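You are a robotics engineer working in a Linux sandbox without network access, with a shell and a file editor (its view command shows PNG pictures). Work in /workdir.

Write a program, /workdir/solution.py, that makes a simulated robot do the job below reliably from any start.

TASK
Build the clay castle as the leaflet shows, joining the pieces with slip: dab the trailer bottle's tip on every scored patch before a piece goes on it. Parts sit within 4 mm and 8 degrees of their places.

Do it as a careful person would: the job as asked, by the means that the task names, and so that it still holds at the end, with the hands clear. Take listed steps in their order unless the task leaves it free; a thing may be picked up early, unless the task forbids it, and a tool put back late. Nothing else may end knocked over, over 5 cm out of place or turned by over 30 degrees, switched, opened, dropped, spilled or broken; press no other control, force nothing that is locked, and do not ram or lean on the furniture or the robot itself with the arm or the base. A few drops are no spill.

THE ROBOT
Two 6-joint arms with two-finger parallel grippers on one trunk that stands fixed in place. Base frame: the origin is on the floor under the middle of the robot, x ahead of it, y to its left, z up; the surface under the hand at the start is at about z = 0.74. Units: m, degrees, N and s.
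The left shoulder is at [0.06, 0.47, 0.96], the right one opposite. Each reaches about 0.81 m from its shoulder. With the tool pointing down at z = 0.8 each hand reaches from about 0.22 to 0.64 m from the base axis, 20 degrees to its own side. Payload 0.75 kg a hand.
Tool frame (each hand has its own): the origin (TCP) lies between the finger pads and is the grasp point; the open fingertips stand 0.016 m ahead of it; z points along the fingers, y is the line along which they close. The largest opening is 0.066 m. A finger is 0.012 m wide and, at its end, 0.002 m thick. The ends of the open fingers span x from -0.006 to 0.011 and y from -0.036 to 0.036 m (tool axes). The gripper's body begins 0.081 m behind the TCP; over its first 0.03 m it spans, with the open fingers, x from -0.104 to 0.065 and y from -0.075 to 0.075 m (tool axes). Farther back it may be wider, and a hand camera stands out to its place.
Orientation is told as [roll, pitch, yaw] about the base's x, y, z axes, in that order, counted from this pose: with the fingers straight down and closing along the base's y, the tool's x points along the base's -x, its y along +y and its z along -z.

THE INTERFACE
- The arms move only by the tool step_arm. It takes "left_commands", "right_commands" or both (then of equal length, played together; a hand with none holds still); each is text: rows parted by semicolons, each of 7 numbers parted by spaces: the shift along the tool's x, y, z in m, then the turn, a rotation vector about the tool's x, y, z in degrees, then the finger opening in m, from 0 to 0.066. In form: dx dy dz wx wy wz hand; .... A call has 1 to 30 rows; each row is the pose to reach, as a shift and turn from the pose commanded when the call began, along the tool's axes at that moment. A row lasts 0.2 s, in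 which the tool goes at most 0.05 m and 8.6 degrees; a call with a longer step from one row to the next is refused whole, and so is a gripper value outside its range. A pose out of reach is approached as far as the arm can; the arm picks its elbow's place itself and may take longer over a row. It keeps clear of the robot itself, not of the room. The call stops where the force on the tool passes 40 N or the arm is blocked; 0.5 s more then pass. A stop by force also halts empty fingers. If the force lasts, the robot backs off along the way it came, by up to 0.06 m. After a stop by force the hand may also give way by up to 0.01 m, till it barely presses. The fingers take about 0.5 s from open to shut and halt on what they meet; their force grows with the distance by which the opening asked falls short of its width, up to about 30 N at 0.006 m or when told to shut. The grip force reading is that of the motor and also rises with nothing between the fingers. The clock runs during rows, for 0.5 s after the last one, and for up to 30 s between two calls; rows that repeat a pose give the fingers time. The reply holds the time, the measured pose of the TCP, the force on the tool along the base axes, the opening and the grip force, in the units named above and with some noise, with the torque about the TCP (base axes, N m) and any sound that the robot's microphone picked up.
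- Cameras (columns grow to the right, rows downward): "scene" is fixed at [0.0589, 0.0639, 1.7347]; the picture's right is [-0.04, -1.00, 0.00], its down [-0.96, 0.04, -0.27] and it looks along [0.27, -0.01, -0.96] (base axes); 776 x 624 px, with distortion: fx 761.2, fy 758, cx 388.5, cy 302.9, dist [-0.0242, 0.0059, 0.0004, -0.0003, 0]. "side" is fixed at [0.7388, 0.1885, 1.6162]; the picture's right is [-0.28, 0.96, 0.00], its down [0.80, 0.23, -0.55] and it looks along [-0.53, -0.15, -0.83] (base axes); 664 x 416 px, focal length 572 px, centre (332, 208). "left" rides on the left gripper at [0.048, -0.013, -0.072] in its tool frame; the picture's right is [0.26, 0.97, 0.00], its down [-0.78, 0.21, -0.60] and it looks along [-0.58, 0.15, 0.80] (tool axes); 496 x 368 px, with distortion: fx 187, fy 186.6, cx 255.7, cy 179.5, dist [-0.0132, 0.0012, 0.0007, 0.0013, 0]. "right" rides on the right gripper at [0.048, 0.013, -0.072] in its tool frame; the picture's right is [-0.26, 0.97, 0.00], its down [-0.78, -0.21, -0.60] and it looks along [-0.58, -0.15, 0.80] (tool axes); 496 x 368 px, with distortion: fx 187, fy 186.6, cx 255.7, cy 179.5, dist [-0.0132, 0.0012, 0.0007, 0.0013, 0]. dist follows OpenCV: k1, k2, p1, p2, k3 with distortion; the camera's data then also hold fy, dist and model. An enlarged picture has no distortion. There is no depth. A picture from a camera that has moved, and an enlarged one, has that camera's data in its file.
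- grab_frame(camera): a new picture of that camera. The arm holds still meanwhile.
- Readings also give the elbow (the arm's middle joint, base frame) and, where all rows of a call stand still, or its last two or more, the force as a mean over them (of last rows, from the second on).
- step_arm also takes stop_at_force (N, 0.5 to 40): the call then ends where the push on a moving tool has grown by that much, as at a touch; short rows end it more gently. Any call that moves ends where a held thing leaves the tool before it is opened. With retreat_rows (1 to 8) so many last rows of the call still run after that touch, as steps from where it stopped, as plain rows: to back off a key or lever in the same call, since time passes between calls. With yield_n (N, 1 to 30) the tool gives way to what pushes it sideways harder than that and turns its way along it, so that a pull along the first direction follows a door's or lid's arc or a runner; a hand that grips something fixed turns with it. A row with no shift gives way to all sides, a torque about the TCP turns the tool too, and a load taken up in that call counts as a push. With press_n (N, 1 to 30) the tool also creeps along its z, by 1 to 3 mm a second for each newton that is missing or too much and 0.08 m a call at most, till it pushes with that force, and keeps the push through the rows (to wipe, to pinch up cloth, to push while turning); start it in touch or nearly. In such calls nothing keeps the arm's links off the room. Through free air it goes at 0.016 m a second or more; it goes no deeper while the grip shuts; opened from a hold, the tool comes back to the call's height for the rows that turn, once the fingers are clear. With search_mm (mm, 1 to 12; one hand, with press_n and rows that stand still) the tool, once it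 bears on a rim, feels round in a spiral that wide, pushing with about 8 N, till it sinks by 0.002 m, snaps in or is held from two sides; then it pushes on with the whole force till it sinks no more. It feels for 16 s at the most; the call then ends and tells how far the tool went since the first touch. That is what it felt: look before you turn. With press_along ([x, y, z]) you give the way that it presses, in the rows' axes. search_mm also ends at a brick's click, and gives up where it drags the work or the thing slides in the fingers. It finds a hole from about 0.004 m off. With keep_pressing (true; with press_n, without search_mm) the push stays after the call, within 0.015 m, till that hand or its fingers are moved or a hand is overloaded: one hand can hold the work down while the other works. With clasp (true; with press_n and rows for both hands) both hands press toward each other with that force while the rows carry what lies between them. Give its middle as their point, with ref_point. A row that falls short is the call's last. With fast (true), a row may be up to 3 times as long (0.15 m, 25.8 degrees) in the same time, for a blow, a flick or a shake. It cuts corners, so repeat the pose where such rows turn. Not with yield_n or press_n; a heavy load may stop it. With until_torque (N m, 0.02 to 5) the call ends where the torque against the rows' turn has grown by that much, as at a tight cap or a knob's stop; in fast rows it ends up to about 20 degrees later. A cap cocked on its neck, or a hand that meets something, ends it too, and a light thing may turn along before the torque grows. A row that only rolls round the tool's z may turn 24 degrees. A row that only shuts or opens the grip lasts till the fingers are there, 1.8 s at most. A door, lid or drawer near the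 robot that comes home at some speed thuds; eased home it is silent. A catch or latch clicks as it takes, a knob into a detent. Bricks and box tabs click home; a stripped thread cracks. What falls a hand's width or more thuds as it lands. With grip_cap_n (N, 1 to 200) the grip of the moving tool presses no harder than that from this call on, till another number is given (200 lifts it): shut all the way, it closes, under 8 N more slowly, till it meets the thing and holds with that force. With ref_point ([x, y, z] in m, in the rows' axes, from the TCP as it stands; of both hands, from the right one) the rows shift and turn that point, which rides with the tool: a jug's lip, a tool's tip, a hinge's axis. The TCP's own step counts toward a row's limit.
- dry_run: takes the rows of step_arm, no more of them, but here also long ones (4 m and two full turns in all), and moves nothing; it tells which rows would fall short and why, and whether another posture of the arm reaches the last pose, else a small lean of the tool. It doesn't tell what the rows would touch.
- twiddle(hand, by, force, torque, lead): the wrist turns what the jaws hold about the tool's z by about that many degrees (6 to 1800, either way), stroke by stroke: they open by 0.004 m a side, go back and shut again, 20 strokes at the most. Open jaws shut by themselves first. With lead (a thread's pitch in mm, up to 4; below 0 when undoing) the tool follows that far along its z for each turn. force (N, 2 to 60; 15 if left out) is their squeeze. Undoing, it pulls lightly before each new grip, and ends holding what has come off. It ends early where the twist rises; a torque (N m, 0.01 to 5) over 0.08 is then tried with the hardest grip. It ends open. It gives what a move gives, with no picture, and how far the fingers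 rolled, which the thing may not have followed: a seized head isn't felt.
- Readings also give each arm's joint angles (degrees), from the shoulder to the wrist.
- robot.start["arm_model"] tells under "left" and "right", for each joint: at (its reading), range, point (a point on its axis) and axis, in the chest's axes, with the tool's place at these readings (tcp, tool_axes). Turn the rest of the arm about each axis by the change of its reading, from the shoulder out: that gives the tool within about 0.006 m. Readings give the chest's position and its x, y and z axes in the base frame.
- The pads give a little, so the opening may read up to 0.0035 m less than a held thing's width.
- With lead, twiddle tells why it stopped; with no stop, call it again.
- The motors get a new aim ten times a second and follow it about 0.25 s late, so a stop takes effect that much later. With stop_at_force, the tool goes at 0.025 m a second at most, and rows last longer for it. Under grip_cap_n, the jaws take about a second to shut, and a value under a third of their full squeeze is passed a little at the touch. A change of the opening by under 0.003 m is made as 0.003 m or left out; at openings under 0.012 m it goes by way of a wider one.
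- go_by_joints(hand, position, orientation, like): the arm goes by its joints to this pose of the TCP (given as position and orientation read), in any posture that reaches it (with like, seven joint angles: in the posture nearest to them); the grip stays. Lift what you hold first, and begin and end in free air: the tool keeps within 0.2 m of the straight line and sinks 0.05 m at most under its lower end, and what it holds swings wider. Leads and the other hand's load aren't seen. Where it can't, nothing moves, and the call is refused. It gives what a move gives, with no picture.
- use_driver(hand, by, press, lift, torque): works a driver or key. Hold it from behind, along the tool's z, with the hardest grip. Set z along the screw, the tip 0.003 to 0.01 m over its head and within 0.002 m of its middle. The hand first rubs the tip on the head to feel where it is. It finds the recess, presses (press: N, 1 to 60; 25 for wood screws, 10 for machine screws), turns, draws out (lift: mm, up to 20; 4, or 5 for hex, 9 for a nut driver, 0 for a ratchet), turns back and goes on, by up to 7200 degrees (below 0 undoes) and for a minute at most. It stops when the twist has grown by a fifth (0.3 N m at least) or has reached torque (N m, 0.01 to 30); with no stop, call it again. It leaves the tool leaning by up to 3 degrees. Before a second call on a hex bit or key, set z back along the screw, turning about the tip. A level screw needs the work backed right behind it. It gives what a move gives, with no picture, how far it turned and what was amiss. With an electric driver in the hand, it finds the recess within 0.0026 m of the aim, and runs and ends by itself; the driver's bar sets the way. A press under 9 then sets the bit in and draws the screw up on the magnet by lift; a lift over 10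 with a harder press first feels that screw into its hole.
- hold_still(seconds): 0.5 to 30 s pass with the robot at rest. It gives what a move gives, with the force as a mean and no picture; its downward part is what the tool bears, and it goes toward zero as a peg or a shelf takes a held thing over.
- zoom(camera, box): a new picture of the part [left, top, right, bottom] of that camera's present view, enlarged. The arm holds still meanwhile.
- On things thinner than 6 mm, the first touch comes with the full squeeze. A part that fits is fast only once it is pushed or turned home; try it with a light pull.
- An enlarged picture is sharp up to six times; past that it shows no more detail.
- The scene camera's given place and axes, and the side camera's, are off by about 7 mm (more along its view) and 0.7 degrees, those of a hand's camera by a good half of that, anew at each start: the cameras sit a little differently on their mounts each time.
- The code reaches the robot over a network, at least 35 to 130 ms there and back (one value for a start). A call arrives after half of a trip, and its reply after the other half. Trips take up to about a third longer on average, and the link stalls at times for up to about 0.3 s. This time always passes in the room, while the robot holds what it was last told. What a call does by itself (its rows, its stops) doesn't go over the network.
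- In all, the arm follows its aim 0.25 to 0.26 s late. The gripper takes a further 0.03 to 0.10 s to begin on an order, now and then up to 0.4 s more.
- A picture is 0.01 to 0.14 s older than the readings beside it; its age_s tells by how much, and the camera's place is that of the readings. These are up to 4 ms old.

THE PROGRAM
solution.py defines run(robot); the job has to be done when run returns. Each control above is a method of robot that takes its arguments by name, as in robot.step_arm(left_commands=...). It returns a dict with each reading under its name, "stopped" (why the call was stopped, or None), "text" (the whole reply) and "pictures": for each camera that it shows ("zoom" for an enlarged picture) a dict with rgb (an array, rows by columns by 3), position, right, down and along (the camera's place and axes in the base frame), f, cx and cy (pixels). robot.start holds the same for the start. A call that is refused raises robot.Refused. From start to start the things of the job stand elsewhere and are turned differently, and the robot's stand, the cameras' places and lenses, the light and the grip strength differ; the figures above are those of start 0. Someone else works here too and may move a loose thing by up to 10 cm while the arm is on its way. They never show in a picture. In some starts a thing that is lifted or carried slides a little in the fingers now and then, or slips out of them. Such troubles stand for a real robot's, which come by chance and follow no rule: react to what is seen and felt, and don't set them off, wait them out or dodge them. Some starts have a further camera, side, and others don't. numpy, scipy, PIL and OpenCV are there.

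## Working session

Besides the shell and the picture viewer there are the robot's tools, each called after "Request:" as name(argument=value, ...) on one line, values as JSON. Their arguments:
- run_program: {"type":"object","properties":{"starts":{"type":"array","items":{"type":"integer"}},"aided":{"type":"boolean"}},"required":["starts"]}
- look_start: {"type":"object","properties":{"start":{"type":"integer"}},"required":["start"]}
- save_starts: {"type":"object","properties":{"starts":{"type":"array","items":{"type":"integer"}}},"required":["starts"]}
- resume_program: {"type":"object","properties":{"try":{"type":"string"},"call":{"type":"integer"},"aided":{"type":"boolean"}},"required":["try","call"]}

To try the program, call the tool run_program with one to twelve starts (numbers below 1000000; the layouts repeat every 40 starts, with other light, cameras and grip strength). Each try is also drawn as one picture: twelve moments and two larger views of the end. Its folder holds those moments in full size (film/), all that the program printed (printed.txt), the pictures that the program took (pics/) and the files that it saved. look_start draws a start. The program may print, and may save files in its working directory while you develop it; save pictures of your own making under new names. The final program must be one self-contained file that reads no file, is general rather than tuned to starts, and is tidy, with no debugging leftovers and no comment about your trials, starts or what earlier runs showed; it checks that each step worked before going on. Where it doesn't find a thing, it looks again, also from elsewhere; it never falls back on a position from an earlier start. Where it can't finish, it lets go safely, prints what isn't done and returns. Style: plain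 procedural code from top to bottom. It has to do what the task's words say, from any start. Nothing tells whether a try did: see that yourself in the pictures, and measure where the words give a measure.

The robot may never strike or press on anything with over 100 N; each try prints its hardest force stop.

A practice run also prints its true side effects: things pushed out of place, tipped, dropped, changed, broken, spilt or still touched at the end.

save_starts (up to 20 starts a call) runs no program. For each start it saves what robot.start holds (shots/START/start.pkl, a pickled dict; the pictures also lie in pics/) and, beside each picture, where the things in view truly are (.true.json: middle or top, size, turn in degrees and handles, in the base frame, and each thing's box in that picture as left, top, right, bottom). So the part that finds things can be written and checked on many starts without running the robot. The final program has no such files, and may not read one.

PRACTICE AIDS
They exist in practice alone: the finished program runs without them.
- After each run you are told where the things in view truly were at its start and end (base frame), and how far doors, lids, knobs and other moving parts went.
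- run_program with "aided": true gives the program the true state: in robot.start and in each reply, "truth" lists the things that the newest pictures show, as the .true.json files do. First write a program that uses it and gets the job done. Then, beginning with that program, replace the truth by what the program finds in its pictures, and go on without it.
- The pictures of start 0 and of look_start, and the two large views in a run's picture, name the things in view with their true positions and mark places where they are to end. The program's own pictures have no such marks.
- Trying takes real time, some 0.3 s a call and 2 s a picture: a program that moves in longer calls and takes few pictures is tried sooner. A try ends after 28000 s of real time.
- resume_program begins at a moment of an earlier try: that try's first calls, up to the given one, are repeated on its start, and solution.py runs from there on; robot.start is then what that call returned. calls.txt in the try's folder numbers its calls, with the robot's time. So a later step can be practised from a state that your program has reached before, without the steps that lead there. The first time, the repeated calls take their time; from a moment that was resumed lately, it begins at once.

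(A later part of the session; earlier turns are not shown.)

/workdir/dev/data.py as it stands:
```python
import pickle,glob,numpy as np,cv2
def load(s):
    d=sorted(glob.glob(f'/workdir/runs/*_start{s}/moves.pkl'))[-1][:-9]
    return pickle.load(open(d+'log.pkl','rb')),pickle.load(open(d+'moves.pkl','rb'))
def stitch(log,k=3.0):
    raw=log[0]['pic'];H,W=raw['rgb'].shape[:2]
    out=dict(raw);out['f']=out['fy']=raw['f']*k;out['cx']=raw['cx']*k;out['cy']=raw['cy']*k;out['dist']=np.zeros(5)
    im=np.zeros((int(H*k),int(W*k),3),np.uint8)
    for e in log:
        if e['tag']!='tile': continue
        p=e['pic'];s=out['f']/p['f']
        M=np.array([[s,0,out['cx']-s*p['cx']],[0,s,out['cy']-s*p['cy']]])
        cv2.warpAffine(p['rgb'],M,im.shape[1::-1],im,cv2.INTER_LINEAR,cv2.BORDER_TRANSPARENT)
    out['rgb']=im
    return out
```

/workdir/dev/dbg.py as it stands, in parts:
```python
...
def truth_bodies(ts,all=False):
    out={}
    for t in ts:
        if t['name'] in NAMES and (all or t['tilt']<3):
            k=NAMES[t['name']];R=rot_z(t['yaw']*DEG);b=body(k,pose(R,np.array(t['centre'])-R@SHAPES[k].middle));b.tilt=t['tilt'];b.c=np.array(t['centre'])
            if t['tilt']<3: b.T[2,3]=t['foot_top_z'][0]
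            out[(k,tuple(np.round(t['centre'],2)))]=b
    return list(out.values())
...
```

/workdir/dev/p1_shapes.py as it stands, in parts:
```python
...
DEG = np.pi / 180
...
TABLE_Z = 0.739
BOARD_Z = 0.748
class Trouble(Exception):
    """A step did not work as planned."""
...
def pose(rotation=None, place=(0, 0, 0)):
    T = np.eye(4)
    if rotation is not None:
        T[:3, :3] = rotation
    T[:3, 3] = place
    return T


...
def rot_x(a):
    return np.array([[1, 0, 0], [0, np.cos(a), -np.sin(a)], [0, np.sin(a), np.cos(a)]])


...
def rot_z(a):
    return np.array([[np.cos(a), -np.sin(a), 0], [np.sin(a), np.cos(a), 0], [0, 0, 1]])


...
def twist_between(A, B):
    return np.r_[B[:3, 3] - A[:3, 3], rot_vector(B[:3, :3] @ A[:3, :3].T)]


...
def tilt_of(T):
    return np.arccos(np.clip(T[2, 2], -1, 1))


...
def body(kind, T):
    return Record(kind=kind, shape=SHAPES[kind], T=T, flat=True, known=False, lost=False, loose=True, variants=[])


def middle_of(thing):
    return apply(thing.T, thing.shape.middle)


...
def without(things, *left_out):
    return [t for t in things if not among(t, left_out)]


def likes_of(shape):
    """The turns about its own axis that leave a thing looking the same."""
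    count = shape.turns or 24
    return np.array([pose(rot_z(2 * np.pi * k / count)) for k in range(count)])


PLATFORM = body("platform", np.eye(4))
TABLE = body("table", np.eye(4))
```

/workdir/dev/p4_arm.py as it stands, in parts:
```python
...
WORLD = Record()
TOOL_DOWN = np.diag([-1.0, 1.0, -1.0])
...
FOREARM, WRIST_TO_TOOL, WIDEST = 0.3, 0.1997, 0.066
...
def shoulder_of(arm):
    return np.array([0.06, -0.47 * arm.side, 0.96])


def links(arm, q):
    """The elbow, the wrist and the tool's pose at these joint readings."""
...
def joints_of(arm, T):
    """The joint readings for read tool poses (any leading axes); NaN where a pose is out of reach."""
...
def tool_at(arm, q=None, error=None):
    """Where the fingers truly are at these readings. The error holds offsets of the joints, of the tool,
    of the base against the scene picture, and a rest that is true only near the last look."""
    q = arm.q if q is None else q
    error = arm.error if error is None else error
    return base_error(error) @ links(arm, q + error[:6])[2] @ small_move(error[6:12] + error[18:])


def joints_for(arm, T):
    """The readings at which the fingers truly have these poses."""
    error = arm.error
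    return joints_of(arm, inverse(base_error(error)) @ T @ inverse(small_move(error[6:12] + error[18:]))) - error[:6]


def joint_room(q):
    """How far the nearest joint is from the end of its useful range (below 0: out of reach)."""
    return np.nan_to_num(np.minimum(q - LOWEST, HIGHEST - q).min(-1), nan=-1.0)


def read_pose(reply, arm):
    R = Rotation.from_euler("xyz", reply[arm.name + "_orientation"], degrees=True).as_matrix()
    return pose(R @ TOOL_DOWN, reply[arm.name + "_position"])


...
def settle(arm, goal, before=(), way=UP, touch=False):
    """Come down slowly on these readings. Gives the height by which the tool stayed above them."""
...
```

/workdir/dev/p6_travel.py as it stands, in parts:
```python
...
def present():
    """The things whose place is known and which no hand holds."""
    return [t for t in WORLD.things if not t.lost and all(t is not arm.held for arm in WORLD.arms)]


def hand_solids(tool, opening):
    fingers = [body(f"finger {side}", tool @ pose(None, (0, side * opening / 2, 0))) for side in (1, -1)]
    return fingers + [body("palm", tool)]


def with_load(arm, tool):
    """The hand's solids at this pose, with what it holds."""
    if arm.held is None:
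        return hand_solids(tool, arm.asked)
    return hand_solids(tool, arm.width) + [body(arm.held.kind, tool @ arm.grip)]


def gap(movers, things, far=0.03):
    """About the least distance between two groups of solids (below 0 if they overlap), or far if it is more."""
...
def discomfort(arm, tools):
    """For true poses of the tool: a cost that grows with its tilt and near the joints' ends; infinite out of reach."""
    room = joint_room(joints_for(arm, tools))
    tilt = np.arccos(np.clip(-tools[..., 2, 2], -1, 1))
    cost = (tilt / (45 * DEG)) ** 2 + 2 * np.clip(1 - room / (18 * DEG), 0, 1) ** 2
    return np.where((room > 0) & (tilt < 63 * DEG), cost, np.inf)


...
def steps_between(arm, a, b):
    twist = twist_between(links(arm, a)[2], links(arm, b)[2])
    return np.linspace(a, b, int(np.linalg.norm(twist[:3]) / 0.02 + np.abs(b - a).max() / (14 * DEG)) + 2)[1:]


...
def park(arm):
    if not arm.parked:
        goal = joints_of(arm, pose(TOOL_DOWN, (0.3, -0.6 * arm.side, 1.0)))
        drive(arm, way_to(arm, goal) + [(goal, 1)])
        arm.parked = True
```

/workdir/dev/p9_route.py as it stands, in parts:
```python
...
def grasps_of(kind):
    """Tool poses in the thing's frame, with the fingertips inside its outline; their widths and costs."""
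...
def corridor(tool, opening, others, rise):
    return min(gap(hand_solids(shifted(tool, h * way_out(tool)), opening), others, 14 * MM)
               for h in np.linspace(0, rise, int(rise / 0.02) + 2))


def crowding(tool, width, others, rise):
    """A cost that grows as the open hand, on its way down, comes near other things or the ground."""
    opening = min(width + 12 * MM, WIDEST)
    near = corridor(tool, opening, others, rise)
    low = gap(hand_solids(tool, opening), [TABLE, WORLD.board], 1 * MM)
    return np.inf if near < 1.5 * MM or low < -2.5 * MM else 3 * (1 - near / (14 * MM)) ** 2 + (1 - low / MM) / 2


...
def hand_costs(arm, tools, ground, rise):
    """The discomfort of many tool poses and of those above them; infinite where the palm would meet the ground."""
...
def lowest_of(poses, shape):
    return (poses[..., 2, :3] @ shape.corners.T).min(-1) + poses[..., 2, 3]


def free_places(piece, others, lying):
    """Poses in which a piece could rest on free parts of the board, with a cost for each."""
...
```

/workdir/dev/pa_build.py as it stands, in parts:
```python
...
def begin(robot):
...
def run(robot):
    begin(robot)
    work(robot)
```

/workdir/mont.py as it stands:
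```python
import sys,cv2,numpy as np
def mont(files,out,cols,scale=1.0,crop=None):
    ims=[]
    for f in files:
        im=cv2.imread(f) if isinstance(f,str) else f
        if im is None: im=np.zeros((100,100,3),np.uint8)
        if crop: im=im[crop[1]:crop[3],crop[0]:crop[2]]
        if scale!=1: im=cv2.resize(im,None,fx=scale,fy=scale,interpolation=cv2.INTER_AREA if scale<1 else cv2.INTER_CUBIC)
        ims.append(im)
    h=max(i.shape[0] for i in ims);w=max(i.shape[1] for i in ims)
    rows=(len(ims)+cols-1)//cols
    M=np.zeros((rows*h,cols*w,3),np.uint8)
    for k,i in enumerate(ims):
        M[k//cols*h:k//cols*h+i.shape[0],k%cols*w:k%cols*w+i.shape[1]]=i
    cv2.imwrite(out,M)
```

```bash
cd /workdir; cat > dev/mock.py <<'E'
exec(open('/workdir/dev/dbg.py').read())
import traceback
TA=json.load(open('/workdir/truth_all.json'))
MOUNT={'right':pose(Rotation.from_matrix([[-.2563,-.7753,-.5772],[.9666,-.2058,-.1528],[0,-.5971,.8022]]).as_matrix(),(.0483,.0129,-.0723))}
M=Record()
class Rob:
    class Refused(Exception): pass
    def hold_still(s,seconds): WORLD.time+=seconds;M.waited+=seconds;return None
def take_readings(r):
    if r is not None:
        WORLD.time=0
        for arm in WORLD.arms: arm.q=joints_of(arm,read_pose(r,arm));arm.opening=.066
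def drive(arm,legs):
    if not min(joint_room(g) for g,_ in legs)>-5*DEG: raise Trouble('cannot reach '+str([(g/DEG).round() for g,_ in legs]))
    last=arm.q
    for goal,rows in legs:
        tw=twist_between(links(arm,last)[2],links(arm,goal)[2])
        rows=max(rows,int(max(np.linalg.norm(tw[:3])/0.04,np.linalg.norm(tw[3:])/(7.5*DEG),np.abs(goal-last).max()/(7.5*DEG)))+1)
        WORLD.time+=.2*rows
        if WORLD.leaflet is not None:
          for q in steps_between(arm,last,goal):
            for t in present()+[WORLD.leaflet]:
                g=gap(with_load(arm,tool_at(arm,q)),[t],.001)
                if g<-0.0032 and not(arm.held is WORLD.bottle and t is WORLD.stand): M.hits.add('%s/%s'%(t.kind,arm.held.kind if arm.held else '-'))
        last=goal
    WORLD.time+=.6;arm.q=last;arm.parked=False
def set_fingers(arm,o):
    arm.asked=float(np.clip(o,0,WIDEST));arm.opening=o if o else M.width;WORLD.time+=1.2
def find_fingers(arm): return True
def look(arm,focus,points,least=.5,rivals=()):
    WORLD.time+=.8;arm.looks+=1;M.looks+=1
    for t in focus: t.known=True
def touch_down(arm,tool,before=()):
    settle(arm,joints_for(arm,tool),before,touch=True);return 0
_pick=pick
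def pick(arm,piece,grasp,width):
    M.width=width;M.log.append('%s:%s t%.0f'%(arm.name[0],piece.kind[:3],tilt_of(piece.T@grasp@pose(TOOL_DOWN))/DEG));_pick(arm,piece,grasp,width)
_release=release
def release(arm,place):
    M.log[-1]+='>%.0f'%(tilt_of(tool_at(arm)@pose(TOOL_DOWN))/DEG)
    if arm.held is WORLD.bottle: M.log[-1]='B'
    _release(arm,place)
_join=join
def join(arm,step):
    _join(arm,step);M.log[-1]+='*'
_route=route
def route(*a):
    t=time.time();r=_route(*a);M.route=max(M.route,time.time()-t);M.cost=max(M.cost,r.cost);WORLD.time+=time.time()-t;return r
def find_things():
    for arm in WORLD.arms: park(arm)
    if WORLD.leaflet is not None: return
    TB=truth_bodies(TA[str(M.s)],True)
    WORLD.board=[t for t in TB if t.kind=='board'][0];WORLD.leaflet=body('leaflet',WORLD.board.T@pose(None,(0.025,0.1535,0)));WORLD.fixtures+=[WORLD.board,WORLD.leaflet]
    det=[body(k,T) for k,T,fl in pickle.load(open('/tmp/det%d.pkl'%M.s,'rb'))[2]] if os.path.exists('/tmp/det%d.pkl'%M.s) else []
    for t in WORLD.things:
        c=[b for b in TB if b.kind==t.kind]
        if not c: print(M.s,'no',t.kind);continue
        b=c[0];TB=without(TB,b);T=b.T
        if b.tilt>=3:
            d=[x for x in det if x.kind==t.kind]
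            R=min(d,key=lambda x:np.linalg.norm(middle_of(x)-b.c)).T[:3,:3] if d else T[:3,:3]@rot_x(b.tilt*DEG)
            if abs(np.arccos(R[2,2])/DEG-b.tilt)>abs(180-np.arccos(R[2,2])/DEG-b.tilt): R=R@rot_x(np.pi)
            if t.kind=='turret' and abs(np.arccos(R[2,2])/DEG-b.tilt)>20: R=R@rot_x(np.pi/2)
            T=pose(R,b.c-R@t.shape.middle);T[2,3]+=max(0,TABLE_Z-lowest_of(T,t.shape))
        t.T=T;t.lost=False;t.flat=b.tilt<3;t.sure=t.flat;t.rivals=[];t.known=True
def mock(s):
    M.s=s;M.log=[];M.hits=set();M.route=M.cost=M.looks=M.waited=0;t0=time.time()
    r=Rob();r.start=pickle.load(open('/workdir/shots/%d/start.pkl'%s,'rb'))
    try: run(r)
    except Exception: traceback.print_exc()
    print('== %d: %.0fs looks %d waited %.0f cpu %.0f route %.1fs cost %.1f hits %s\n   %s'%(s,WORLD.time,M.looks,M.waited,time.time()-t0,M.route,M.cost,M.hits,' '.join(M.log) if len(sys.argv)>1 else len(M.log)),flush=True)
if __name__=='__main__':
    from multiprocessing import Pool
    Pool(2).map(mock,[int(a) for a in sys.argv[1:]] or range(40),1)
E
export OMP_NUM_THREADS=1 OPENBLAS_NUM_THREADS=1; timeout 500 python3 dev/mock.py 3 19 2>&1 | tail -40
```

```text
93 s: no grasp takes the short wall to its place
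98 s: no grasp takes the short wall to its place
98 s: no grasp takes the short wall to its place
98 s: no grasp takes the short wall to its place
98 s: no grasp takes the short wall to its place
98 s: no grasp takes the short wall to its place
98 s: no grasp takes the short wall to its place
98 s: no grasp takes the short wall to its place
98 s: no grasp takes the short wall to its place
98 s: no grasp takes the short wall to its place
98 s: no grasp takes the short wall to its place
98 s: no grasp takes the short wall to its place
98 s: no grasp takes the short wall to its place
99 s: no grasp takes the short wall to its place
99 s: no grasp takes the short wall to its place
99 s: no grasp takes the short wall to its place
99 s: no grasp takes the short wall to its place
99 s: no grasp takes the short wall to its place
99 s: no grasp takes the short wall to its place
99 s: no grasp takes the short wall to its place
Not done: a window wall is not on the castle.
Not done: a short wall is not on the castle.
Not done: a short wall is not on the castle.
Not done: a gate wall is not on the castle.
Not done: a roof is not on the castle.
Not done: a turret is not on the castle.
Not done: a spire is not on the castle.
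Not done: a tower is not on the castle.
Not done: a tower is not on the castle.
Not done: a cone is not on the castle.
Not done: a cone is not on the castle.
== 19: 99s looks 15 waited 0 cpu 3 route 0.1s cost 6.2 hits set()
   l:win t30>30
== 3: 827s looks 115 waited 82 cpu 11 route 0.3s cost 4.0 hits set()
   l:sho t20>20 B r:win t30>30* r:sho t0>0* r:sho t0>0* B r:gat t20>20* B r:roo t0>0* B r:tur t0>0* B r:spi t10>10* r:tow t0>0* r:tow t20>20* B r:con t0>0* r:con t10>10*
```

```bash
cd /workdir; export OMP_NUM_THREADS=1 OPENBLAS_NUM_THREADS=1; timeout 570 python3 dev/mock.py $(seq 0 39) 2>&1 | grep -v "^Not done" | sed 's/^[0-9]* s: //' | uniq | cut -c1-330
```

```text
Traceback (most recent call last):
  File "/workdir/dev/mock.py", line 69, in mock
    try: run(r)
         ~~~^^^
  File "/workdir/dev/pa_build.py", line 351, in run
    work(robot)
    ~~~~^^^^^^^
  File "/workdir/dev/pa_build.py", line 329, in work
    recover()
    ~~~~~~~^^
  File "/workdir/dev/pa_build.py", line 302, in recover
    find_things()
    ~~~~~~~~~~~^^
  File "/workdir/dev/mock.py", line 53, in find_things
    WORLD.board=[t for t in TB if t.kind=='board'][0];WORLD.leaflet=body('leaflet',WORLD.board.T@pose(None,(0.025,0.1535,0)));WORLD.fixtures+=[WORLD.board,WORLD.leaflet]
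                ~~~~~~~~~~~~~~~~~~~~~~~~~~~~~~~~~~^^^
IndexError: list index out of range
== 0: 9s looks 0 waited 0 cpu 0 route 0.0s cost 0.0 hits set()
   
== 2: 828s looks 117 waited 88 cpu 9 route 0.3s cost 3.8 hits set()
   l:sho t0>0 B r:win t30>30* r:sho t0>0* r:sho t0>0* B r:gat t20>20* B r:roo t0>0* B l:tur t30>50* B r:spi t10>10* r:tow t0>0* r:tow t30>30* B r:con t0>0* r:con t0>0*
== 1: 867s looks 124 waited 66 cpu 11 route 0.5s cost 8.1 hits set()
   l:win t40>40 l:sho t20>20 l:sho t10>10 B r:win t20>20* r:sho t20>20* r:sho t20>20* B r:gat t40>40* B r:roo t10>10* B r:tur t10>10* l:tow t10>10 B r:spi t10>10* l:tow t50>50* r:tow t10>10* B r:con t20>20* r:con t0>0*
no grasp takes the turret to its place
== 4: 452s looks 65 waited 31 cpu 6 route 0.4s cost 7.6 hits set()
   l:sho t40>50 B r:win t30>30* r:sho t0>0* r:sho t20>20* B r:gat t20>20* B r:roo t0>0*
== 3: 826s looks 115 waited 82 cpu 10 route 0.3s cost 4.0 hits set()
   l:sho t20>20 B r:win t30>30* r:sho t0>0* r:sho t0>0* B r:gat t20>20* B r:roo t0>0* B r:tur t0>0* B r:spi t10>10* r:tow t0>0* r:tow t20>20* B r:con t0>0* r:con t10>10*
== 5: 809s looks 115 waited 64 cpu 9 route 0.1s cost 3.4 hits set()
   B r:win t30>30* r:sho t0>0* r:sho t0>0* B r:gat t20>20* B r:roo t0>0* B r:tur t0>0* l:tow t0>0 B r:spi t0>0* r:tow t10>10* l:tow t30>30* B r:con t0>0* r:con t10>10*
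== 6: 855s looks 120 waited 58 cpu 10 route 0.9s cost 4.6 hits set()
   l:sho t0>0 B l:win t20>20* l:sho t20>20* r:sho t30>30* B l:gat t20>20* B r:roo t10>10* B l:tur t7>40* l:tow t10>10 B l:spi t20>20* l:tow t10>10* r:tow t10>10* B r:con t20>20* r:con t10>10*
== 7: 831s looks 115 waited 57 cpu 9 route 0.4s cost 3.1 hits set()
   B l:win t30>30* l:sho t30>30* r:sho t0>0* B l:gat t30>30* B r:roo t0>0* B l:tur t30>30* l:tow t0>0 B r:spi t20>20* l:tow t20>20* r:tow t10>10* B r:con t10>10* r:con t10>10*
== 9: 890s looks 123 waited 52 cpu 9 route 0.6s cost 10.0 hits set()
   l:sho t10>10 B l:win t40>40* l:sho t30>30* r:sho t30>60* B l:gat t30>30* r:roo t0>0 B l:roo t30>30* B l:tur t30>30* l:tow t10>10 B l:spi t30>30* l:tow t20>20* r:tow t40>40* B l:con t40>40* r:con t40>40*
no grasp takes the window wall to its place
== 10: 38s looks 6 waited 0 cpu 1 route 0.0s cost 0.0 hits set()
   
the bottle cannot be brought to a patch
== 8: 1192s looks 132 waited 25 cpu 24 route 0.1s cost 7.4 hits set()
   l:win t20>20 l:sho t20>20 B r:win t40>40* r:sho t30>30* r:sho t20>20* l:gat t0>0 B r:gat t30>30* B r:roo t30>30* B r:tur t30>30* l:tow t19>30 B l:tow t10>10 r:spi t20>20* B B B B B B B B B B B B B B B B B B r:bot t20
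== 11: 863s looks 120 waited 56 cpu 11 route 0.5s cost 7.0 hits set()
   l:sho t0>0 B l:win t20>20* l:sho t20>20* r:sho t0>0* B l:gat t20>20* B r:roo t0>0* B r:tur t0>0* l:tow t27>20 B r:spi t20>20* l:tow t30>60* r:tow t30>30* B r:con t10>10* r:con t10>10*
Traceback (most recent call last):
  File "/workdir/dev/mock.py", line 69, in mock
    try: run(r)
         ~~~^^^
  File "/workdir/dev/pa_build.py", line 351, in run
    work(robot)
    ~~~~^^^^^^^
  File "/workdir/dev/pa_build.py", line 329, in work
    recover()
    ~~~~~~~^^
  File "/workdir/dev/pa_build.py", line 302, in recover
    find_things()
    ~~~~~~~~~~~^^
  File "/workdir/dev/mock.py", line 53, in find_things
    WORLD.board=[t for t in TB if t.kind=='board'][0];WORLD.leaflet=body('leaflet',WORLD.board.T@pose(None,(0.025,0.1535,0)));WORLD.fixtures+=[WORLD.board,WORLD.leaflet]
                ~~~~~~~~~~~~~~~~~~~~~~~~~~~~~~~~~~^^^
IndexError: list index out of range
== 13: 9s looks 0 waited 0 cpu 0 route 0.0s cost 0.0 hits set()
   
the bottle cannot be brought to a patch
== 14: 1027s looks 127 waited 0 cpu 27 route 0.4s cost 6.4 hits set()
   l:sho t0>0 B l:win t40>40* r:sho t40>40* r:sho t20>20* B l:gat t30>30* r:roo t10>10 B r:roo t20>20* l:tur t0>0 B r:tur t20>20* l:tow t0>0 B l:spi t40>40* B B B B B B B B B B B B B B B B B B r:bot t20
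the bottle cannot be brought to a patch
== 12: 1104s looks 120 waited 22 cpu 45 route 1.0s cost 6.2 hits set()
   B l:win t0>0* l:sho t0>0* l:sho t10>10* B l:gat t0>0* B r:roo t10>10* B l:tur t20>20* l:tow t33>60 B l:spi t10>10* B B B B B B B B B B B B B B B B B B r:bot t20
== 16: 831s looks 120 waited 57 cpu 13 route 0.5s cost 8.7 hits set()
   l:sho t0>0 B r:win t10>10* r:sho t0>0* r:sho t0>0* B r:gat t0>0* B r:roo t0>0* B r:tur t20>20* l:tow t30>0 B r:spi t10>10* r:tow t10>10* l:tow t30>60* B r:con t10>10* r:con t20>20*
the bottle cannot be brought to a patch
== 15: 1013s looks 118 waited 48 cpu 28 route 0.2s cost 4.2 hits set()
   l:sho t0>0 B l:win t40>40* l:sho t30>30* r:sho t20>20* B l:gat t30>30* B r:roo t20>20* B l:tur t30>30* B l:spi t30>30* B B B B B B B B B B B B B B B B B B r:bot t20
== 17: 840s looks 117 waited 59 cpu 12 route 1.0s cost 6.0 hits set()
   B l:win t20>20* l:sho t10>10* r:sho t0>0* B l:gat t20>20* B r:roo t10>10* B r:tur t10>10* l:tow t30>60 B r:spi t10>10* l:tow t10>10* r:tow t10>10* B r:con t20>20* r:con t10>10*
no grasp takes the short wall to its place
== 19: 99s looks 15 waited 0 cpu 3 route 0.1s cost 6.2 hits set()
   l:win t30>30
the bottle cannot be brought to a patch
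== 18: 1106s looks 121 waited 25 cpu 22 route 1.0s cost 3.8 hits set()
   B l:win t20>20* l:sho t10>10* l:sho t30>30* B l:gat t20>20* B r:roo t30>30* B r:tur t30>30* l:tow t10>10 B l:tow t0>0 r:spi t30>30* B B B B B B B B B B B B B B B B B B r:bot t20
== 20: 849s looks 120 waited 56 cpu 11 route 0.2s cost 6.8 hits set()
   B r:win t40>40* r:sho t30>30* r:sho t30>30* B r:gat t30>30* B r:roo t40>40* B r:tur t10>10* l:tow t0>0 l:tow t10>20 B r:spi t0>0* r:tow t10>10* l:tow t40>50* B r:con t0>0* r:con t10>10*
no grasp takes the tower to its place
== 22: 522s looks 73 waited 58 cpu 12 route 0.1s cost 3.2 hits set()
   l:sho t0>0 B r:win t30>30* r:sho t0>0* r:sho t0>0* B r:gat t20>20* B r:roo t0>0* B r:tur t0>0*
the bottle cannot be brought to a patch
== 21: 1013s looks 121 waited 26 cpu 28 route 0.5s cost 4.0 hits set()
   l:sho t20>20 B l:win t40>40* l:sho t30>30* r:sho t10>10* B l:gat t30>30* B r:roo t20>20* B r:tur t20>20* l:tow t20>20 B r:spi t20>20* B B B B B B B B B B B B B B B B B B r:bot t20
no grasp takes the spire to its place
== 23: 611s looks 85 waited 23 cpu 18 route 0.7s cost 5.0 hits set()
   l:sho t30>30 B l:win t30>30* r:sho t0>0* r:sho t10>10* B l:gat t20>20* B r:roo t30>30* B r:tur t30>30* l:tow t0>0 B
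the bottle cannot be brought to a patch
== 25: 706s looks 71 waited 0 cpu 23 route 0.1s cost 2.8 hits set()
   B l:win t30>30* r:sho t20>20* r:sho t30>30* B B B B B B B B B B B B B B B B B B B r:bot t20
the bottle cannot be brought to a patch
== 24: 1083s looks 131 waited 23 cpu 33 route 0.7s cost 6.3 hits set()
   l:sho t0>0 B l:win t40>40* l:sho t30>30* r:sho t30>30* B l:gat t30>30* B r:roo t20>20* B l:tur t30>30* l:tow t18>20 l:tow t40>50 B l:tow t30>60 r:spi t20>20* B B B B B B B B B B B B B B B B B B r:bot t20
== 26: 886s looks 126 waited 66 cpu 14 route 0.4s cost 5.3 hits set()
   l:win t20>20 l:sho t10>10 l:sho t20>20 B r:win t10>10* r:sho t10>10* r:sho t0>0* B r:gat t30>30* B r:roo t0>0* B r:tur t0>0* l:tow t40>50 B r:spi t0>0* l:tow t40>40* r:tow t10>10* B r:con t10>10* r:con t0>0*
== 28: 894s looks 122 waited 60 cpu 15 route 0.7s cost 11.9 hits set()
   l:sho t40>50 B l:win t20>20* l:sho t10>10* l:sho t40>40* B l:gat t20>20* B r:roo t10>10* B r:tur t20>20* l:tow t10>0 B r:spi t10>10* l:tow t10>10* r:tow t30>60* B r:con t20>20* r:con t0>0*
the bottle cannot be brought to a patch
== 27: 1141s looks 128 waited 25 cpu 27 route 1.2s cost 8.9 hits set()
   B l:win t20>20* l:sho t20>20* l:sho t30>30* B l:gat t20>20* B r:roo t30>30* B l:tur t38>60* l:tow t19>0 l:tow t10>10 B l:tow t40>50 l:spi t20>20* B B B B B B B B B B B B B B B B B B r:bot t20
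Traceback (most recent call last):
  File "/workdir/dev/mock.py", line 69, in mock
    try: run(r)
         ~~~^^^
  File "/workdir/dev/pa_build.py", line 351, in run
    work(robot)
    ~~~~^^^^^^^
  File "/workdir/dev/pa_build.py", line 329, in work
    recover()
    ~~~~~~~^^
  File "/workdir/dev/pa_build.py", line 302, in recover
    find_things()
    ~~~~~~~~~~~^^
  File "/workdir/dev/mock.py", line 53, in find_things
    WORLD.board=[t for t in TB if t.kind=='board'][0];WORLD.leaflet=body('leaflet',WORLD.board.T@pose(None,(0.025,0.1535,0)));WORLD.fixtures+=[WORLD.board,WORLD.leaflet]
                ~~~~~~~~~~~~~~~~~~~~~~~~~~~~~~~~~~^^^
IndexError: list index out of range
== 30: 9s looks 0 waited 0 cpu 0 route 0.0s cost 0.0 hits set()
   
== 29: 876s looks 126 waited 35 cpu 13 route 0.2s cost 6.5 hits set()
   l:sho t0>0 B l:win t40>40* r:sho t30>30* r:sho t10>10* B l:gat t30>30* B r:roo t10>10* l:tur t0>0 B r:tur t10>10* l:tow t19>0 l:tow t0>0 B r:spi t20>20* l:tow t30>60* r:tow t10>10* B r:con t30>30* r:con t0>0*
no grasp takes the window wall to its place
== 32: 51s looks 8 waited 0 cpu 1 route 0.0s cost 0.0 hits set()
   
the bottle cannot be brought to a patch
== 31: 1035s looks 123 waited 27 cpu 31 route 0.6s cost 6.5 hits set()
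   B l:win t30>30* l:sho t30>30* r:sho t10>10* B l:gat t30>30* B r:roo t20>20* B l:tur t4>60* l:tow t0>0 B l:tow t0>0 r:spi t20>20* B B B B B B B B B B B B B B B B B B r:bot t20
the bottle cannot be brought to a patch
== 33: 1061s looks 118 waited 27 cpu 33 route 1.1s cost 3.2 hits set()
   B l:win t20>20* l:sho t10>10* r:sho t10>10* B l:gat t10>10* B r:roo t30>30* B l:tur t10>10* l:tow t0>0 B r:spi t20>20* B B B B B B B B B B B B B B B B B B r:bot t20
Traceback (most recent call last):
  File "/workdir/dev/mock.py", line 69, in mock
    try: run(r)
         ~~~^^^
  File "/workdir/dev/pa_build.py", line 351, in run
    work(robot)
    ~~~~^^^^^^^
  File "/workdir/dev/pa_build.py", line 329, in work
    recover()
    ~~~~~~~^^
  File "/workdir/dev/pa_build.py", line 302, in recover
    find_things()
    ~~~~~~~~~~~^^
  File "/workdir/dev/mock.py", line 53, in find_things
    WORLD.board=[t for t in TB if t.kind=='board'][0];WORLD.leaflet=body('leaflet',WORLD.board.T@pose(None,(0.025,0.1535,0)));WORLD.fixtures+=[WORLD.board,WORLD.leaflet]
                ~~~~~~~~~~~~~~~~~~~~~~~~~~~~~~~~~~^^^
IndexError: list index out of range
== 35: 9s looks 0 waited 0 cpu 0 route 0.0s cost 0.0 hits set()
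   
the bottle cannot be brought to a patch
== 34: 1092s looks 124 waited 22 cpu 23 route 0.2s cost 7.0 hits set()
   l:win t10>10 B r:win t40>40* r:sho t50>50* r:sho t30>30* B l:gat t40>40* B r:roo t30>30* B l:tur t40>40* l:tow t0>0 B l:tow t20>20 l:spi t50>50* B B B B B B B B B B B B B B B B B B r:bot t20
== 36: 817s looks 115 waited 59 cpu 11 route 0.9s cost 3.3 hits set()
   B l:win t20>20* l:sho t20>20* r:sho t0>0* B l:gat t20>20* B r:roo t10>10* B r:tur t10>10* l:tow t0>0 B l:spi t20>20* l:tow t10>10* r:tow t10>10* B r:con t20>20* r:con t10>10*
== 38: 811s looks 117 waited 67 cpu 10 route 0.3s cost 6.2 hits set()
   B r:win t30>30* r:sho t0>0* r:sho t0>0* B r:gat t20>20* B r:roo t0>0* B r:tur t30>30* l:tow t0>0 B r:spi t0>0* l:tow t30>30* r:tow t30>60* B r:con t0>0* r:con t10>10*
the bottle cannot be brought to a patch
== 37: 1049s looks 118 waited 22 cpu 20 route 1.0s cost 3.7 hits set()
   B l:win t30>30* l:sho t20>20* r:sho t30>30* B l:gat t20>20* B l:roo t30>30* B l:tur t20>20* l:tow t10>10 B l:spi t20>20* B B B B B B B B B B B B B B B B B B r:bot t20
== 39: 826s looks 112 waited 76 cpu 11 route 0.4s cost 4.4 hits set()
   B l:win t20>20* l:sho t10>10* r:sho t30>30* B l:gat t20>20* B r:roo t40>40* B l:tur t20>20* B r:spi t10>10* l:tow t10>10* r:tow t50>50* B r:con t20>20* r:con t0>0*
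```

```bash
cd /workdir; python3 - <<'E'
s=open('/workdir/dev/mock.py').read()
s=s.replace("""    WORLD.board=[t for t in TB if t.kind=='board'][0];""","""    st=[t for t in TB if t.kind=='stand'][0]
    WORLD.board=([t for t in TB if t.kind=='board']+[body('board',pose(rot_z(-90*DEG),(st.c[0]-.03,st.c[1]+.285,TABLE_Z)))])[0];""")
open('/workdir/dev/mock.py','w').write(s)
E
cat > /tmp/t21.py <<'E'
import sys
sys.argv=['x'];__name__='m'
exec(open('/workdir/dev/mock.py').read())
for s,kind in ((4,'turret'),(10,'window wall'),(19,'short wall'),(22,'tower'),(23,'spire'),(32,'window wall')):
    M.s=s;r=Rob();r.start=pickle.load(open('/workdir/shots/%d/start.pkl'%s,'rb'));begin(r);find_things()
    for p in WORLD.pieces:
        if p.kind!=kind: continue
        g=grasps_of(kind);tools=(p.T@likes_of(p.shape))[:,None]@g.T
        print(s,kind,middle_of(p),'tilt %.0f yaw %.0f'%(tilt_of(p.T)/DEG,np.arctan2(p.T[1,0],p.T[0,0])/DEG),'z axis',p.T[:3,2],'floor',WORLD.floor.T[:3,3],'yaw %.0f'%(np.arctan2(WORLD.floor.T[1,0],WORLD.floor.T[0,0])/DEG),'board',WORLD.board.T[:2,3])
        others=without(present(),p)+[WORLD.leaflet,PLATFORM]
        print('   near',[(t.kind,round(gap([p],[t],.05)*1000)) for t in others if gap([p],[t],.05)<.05])
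        for arm in WORLD.arms:
            c=hand_costs(arm,tools,min(lowest_of(p.T,p.shape),BOARD_Z),0.04);ok=np.argwhere(np.isfinite(c))
            d=discomfort(arm,tools)
            print('  ',arm.name,'reach',np.isfinite(d).sum(),'+hover,ground',len(ok),'free',sum(np.isfinite(crowding(tools[i,j],g.width[j],others,.04)) for i,j in ok),'dist %.3f'%np.linalg.norm((shoulder_of(arm)-middle_of(p))[:2]))
E
export OMP_NUM_THREADS=1 OPENBLAS_NUM_THREADS=1; python3 /tmp/t21.py
```

```text
4 turret [ 0.507 -0.343  0.755] tilt 94 yaw -79 z axis [-0.98  -0.188 -0.063] floor [ 0.423 -0.135  0.748] yaw -90 board [ 0.364 -0.135]
   near [('leaflet', -1)]
   left reach 0 +hover,ground 0 free 0 dist 0.928
   right reach 109 +hover,ground 85 free 0 dist 0.465
10 window wall [0.55  0.08  0.775] tilt 0 yaw -90 z axis [0. 0. 1.] floor [ 0.529 -0.095  0.748] yaw -90 board [ 0.47  -0.095]
   near [('floor', 39)]
   left reach 10 +hover,ground 9 free 6 dist 0.626
   right reach 0 +hover,ground 0 free 0 dist 0.737
19 short wall [ 0.609 -0.001  0.769] tilt 55 yaw -177 z axis [ 0.813 -0.069  0.578] floor [ 0.523 -0.136  0.748] yaw -93 board [ 0.465 -0.12 ]
   near [('floor', 44), ('window wall', 28), ('leaflet', -1)]
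   left reach 0 +hover,ground 0 free 0 dist 0.723
   right reach 0 +hover,ground 0 free 0 dist 0.722
19 short wall [0.35  0.013 0.775] tilt 0 yaw -98 z axis [0. 0. 1.] floor [ 0.523 -0.136  0.748] yaw -93 board [ 0.465 -0.12 ]
   near []
   left reach 36 +hover,ground 33 free 22 dist 0.541
   right reach 34 +hover,ground 31 free 24 dist 0.563
22 tower [0.539 0.088 0.759] tilt 91 yaw 89 z axis [ 0.999 -0.026 -0.021] floor [ 0.424 -0.12   0.748] yaw -90 board [ 0.365 -0.12 ]
   near [('tower', 38), ('leaflet', 5)]
   left reach 97 +hover,ground 51 free 0 dist 0.613
   right reach 0 +hover,ground 0 free 0 dist 0.735
22 tower [0.473 0.153 0.783] tilt 0 yaw -116 z axis [0. 0. 1.] floor [ 0.424 -0.12   0.748] yaw -90 board [ 0.365 -0.12 ]
   near [('window wall', 43), ('tower', 38)]
   left reach 424 +hover,ground 392 free 342 dist 0.521
   right reach 0 +hover,ground 0 free 0 dist 0.747
23 spire [ 0.21  -0.115  0.765] tilt 0 yaw 36 z axis [0. 0. 1.] floor [ 0.379 -0.069  0.748] yaw -91 board [ 0.32  -0.068]
   near [('turret', 48), ('cone', 41), ('platform', 5)]
   left reach 21 +hover,ground 16 free 3 dist 0.604
   right reach 48 +hover,ground 39 free 3 dist 0.385
32 window wall [0.545 0.105 0.775] tilt 0 yaw -90 z axis [0. 0. 1.] floor [ 0.514 -0.032  0.748] yaw -176 board [ 0.465 -0.07 ]
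   near [('floor', 42)]
   left reach 12 +hover,ground 10 free 5 dist 0.607
   right reach 0 +hover,ground 0 free 0 dist 0.752
```

```bash
cd /workdir; cat > /tmp/t22.py <<'E'
import sys
sys.argv=['x'];__name__='m'
exec(open('/workdir/dev/mock.py').read())
for s,kind in ((4,'turret'),(10,'window wall'),(23,'spire'),(32,'window wall')):
    M.s=s;r=Rob();r.start=pickle.load(open('/workdir/shots/%d/start.pkl'%s,'rb'));begin(r);find_things()
    for p in WORLD.pieces:
        if p.kind!=kind: continue
        g=grasps_of(kind);tools=(p.T@likes_of(p.shape))[:,None]@g.T
        others=without(present(),p)+[WORLD.leaflet,PLATFORM]
        pl,ex=free_places(p,without(present(),p),False)
        print(s,kind,'places',len(pl),np.unique(pl[:,:2,3].round(3),axis=0).tolist())
        for arm in WORLD.arms:
            c=hand_costs(arm,tools,min(lowest_of(p.T,p.shape),BOARD_Z),0.04);ok=np.argwhere(np.isfinite(c))
            rows=[]
            for i,j in ok:
                T=tools[i,j];o=min(g.width[j]+.012,WIDEST)
                worst=min((corridor(T,o,[t],.04),t.kind) for t in others)
                rows.append((round(worst[0]*1000),worst[1],round(gap(hand_solids(T,o),[TABLE,WORLD.board],.001)*1000,1),round(c[i,j],1),T[:3,2].round(2).tolist(),T[:3,0].round(2).tolist()))
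            for x in sorted(rows,reverse=True)[:4]: print('   ',arm.name,x)
E
export OMP_NUM_THREADS=1 OPENBLAS_NUM_THREADS=1; python3 /tmp/t22.py
```

```text
4 turret places 54 [[0.274, -0.373], [0.289, -0.135], [0.289, -0.085], [0.289, 0.09], [0.289, 0.14], [0.304, -0.36], [0.319, -0.01], [0.394, 0.152], [0.454, -0.373]]
    right (-1, 'leaflet', 1.0, np.float64(0.2), [0.12, -0.33, -0.94], [0.16, -0.93, 0.34])
    right (-1, 'leaflet', 1.0, np.float64(0.2), [0.12, -0.33, -0.94], [0.16, -0.93, 0.34])
    right (-1, 'leaflet', 1.0, np.float64(0.2), [0.12, -0.33, -0.94], [0.16, -0.93, 0.34])
    right (-1, 'leaflet', 1.0, np.float64(0.2), [0.12, -0.33, -0.94], [0.16, -0.93, 0.34])
10 window wall places 12 [[0.41, -0.283]]
    left (14, 'bottle', 1.0, np.float64(2.1), [0.0, -0.34, -0.94], [-0.0, 0.94, -0.34])
    left (14, 'bottle', 1.0, np.float64(1.6), [-0.0, -0.34, -0.94], [-0.0, -0.94, 0.34])
    left (14, 'bottle', 1.0, np.float64(1.0), [0.0, -0.5, -0.87], [-0.0, 0.87, -0.5])
    left (14, 'bottle', 1.0, np.float64(0.9), [-0.0, -0.5, -0.87], [-0.0, -0.87, 0.5])
23 spire places 42 [[0.24, -0.367], [0.244, -0.117], [0.249, 0.158], [0.249, 0.171], [0.258, -0.154], [0.277, 0.058], [0.34, 0.219]]
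    left (5, 'platform', 1.0, np.float64(1.7), [-0.4, -0.29, -0.87], [-0.7, -0.51, 0.5])
    left (4, 'short wall', 1.0, np.float64(2.2), [-0.52, -0.38, -0.77], [0.62, 0.45, -0.64])
    left (4, 'platform', 1.0, np.float64(1.7), [-0.4, -0.29, -0.87], [0.7, 0.51, -0.5])
    left (0, 'platform', 1.0, np.float64(1.6), [-0.28, -0.2, -0.94], [-0.76, -0.55, 0.34])
    right (5, 'platform', 1.0, np.float64(0.4), [-0.4, -0.29, -0.87], [-0.7, -0.51, 0.5])
    right (4, 'short wall', 1.0, np.float64(2.0), [-0.52, -0.38, -0.77], [0.62, 0.45, -0.64])
    right (4, 'platform', 1.0, np.float64(1.5), [-0.4, -0.29, -0.87], [0.7, 0.51, -0.5])
    right (0, 'platform', 1.0, np.float64(0.2), [-0.28, -0.2, -0.94], [-0.76, -0.55, 0.34])
32 window wall places 12 [[0.435, -0.245]]
    left (14, 'bottle', 1.0, np.float64(1.9), [-0.0, -0.17, -0.98], [-0.0, -0.98, 0.17])
    left (14, 'bottle', 1.0, np.float64(0.9), [0.0, -0.64, -0.77], [-0.0, 0.77, -0.64])
    left (14, 'bottle', 1.0, np.float64(0.6), [0.0, -0.34, -0.94], [-0.0, 0.94, -0.34])
    left (14, 'bottle', 1.0, np.float64(0.6), [0.0, -0.5, -0.87], [-0.0, 0.87, -0.5])
```

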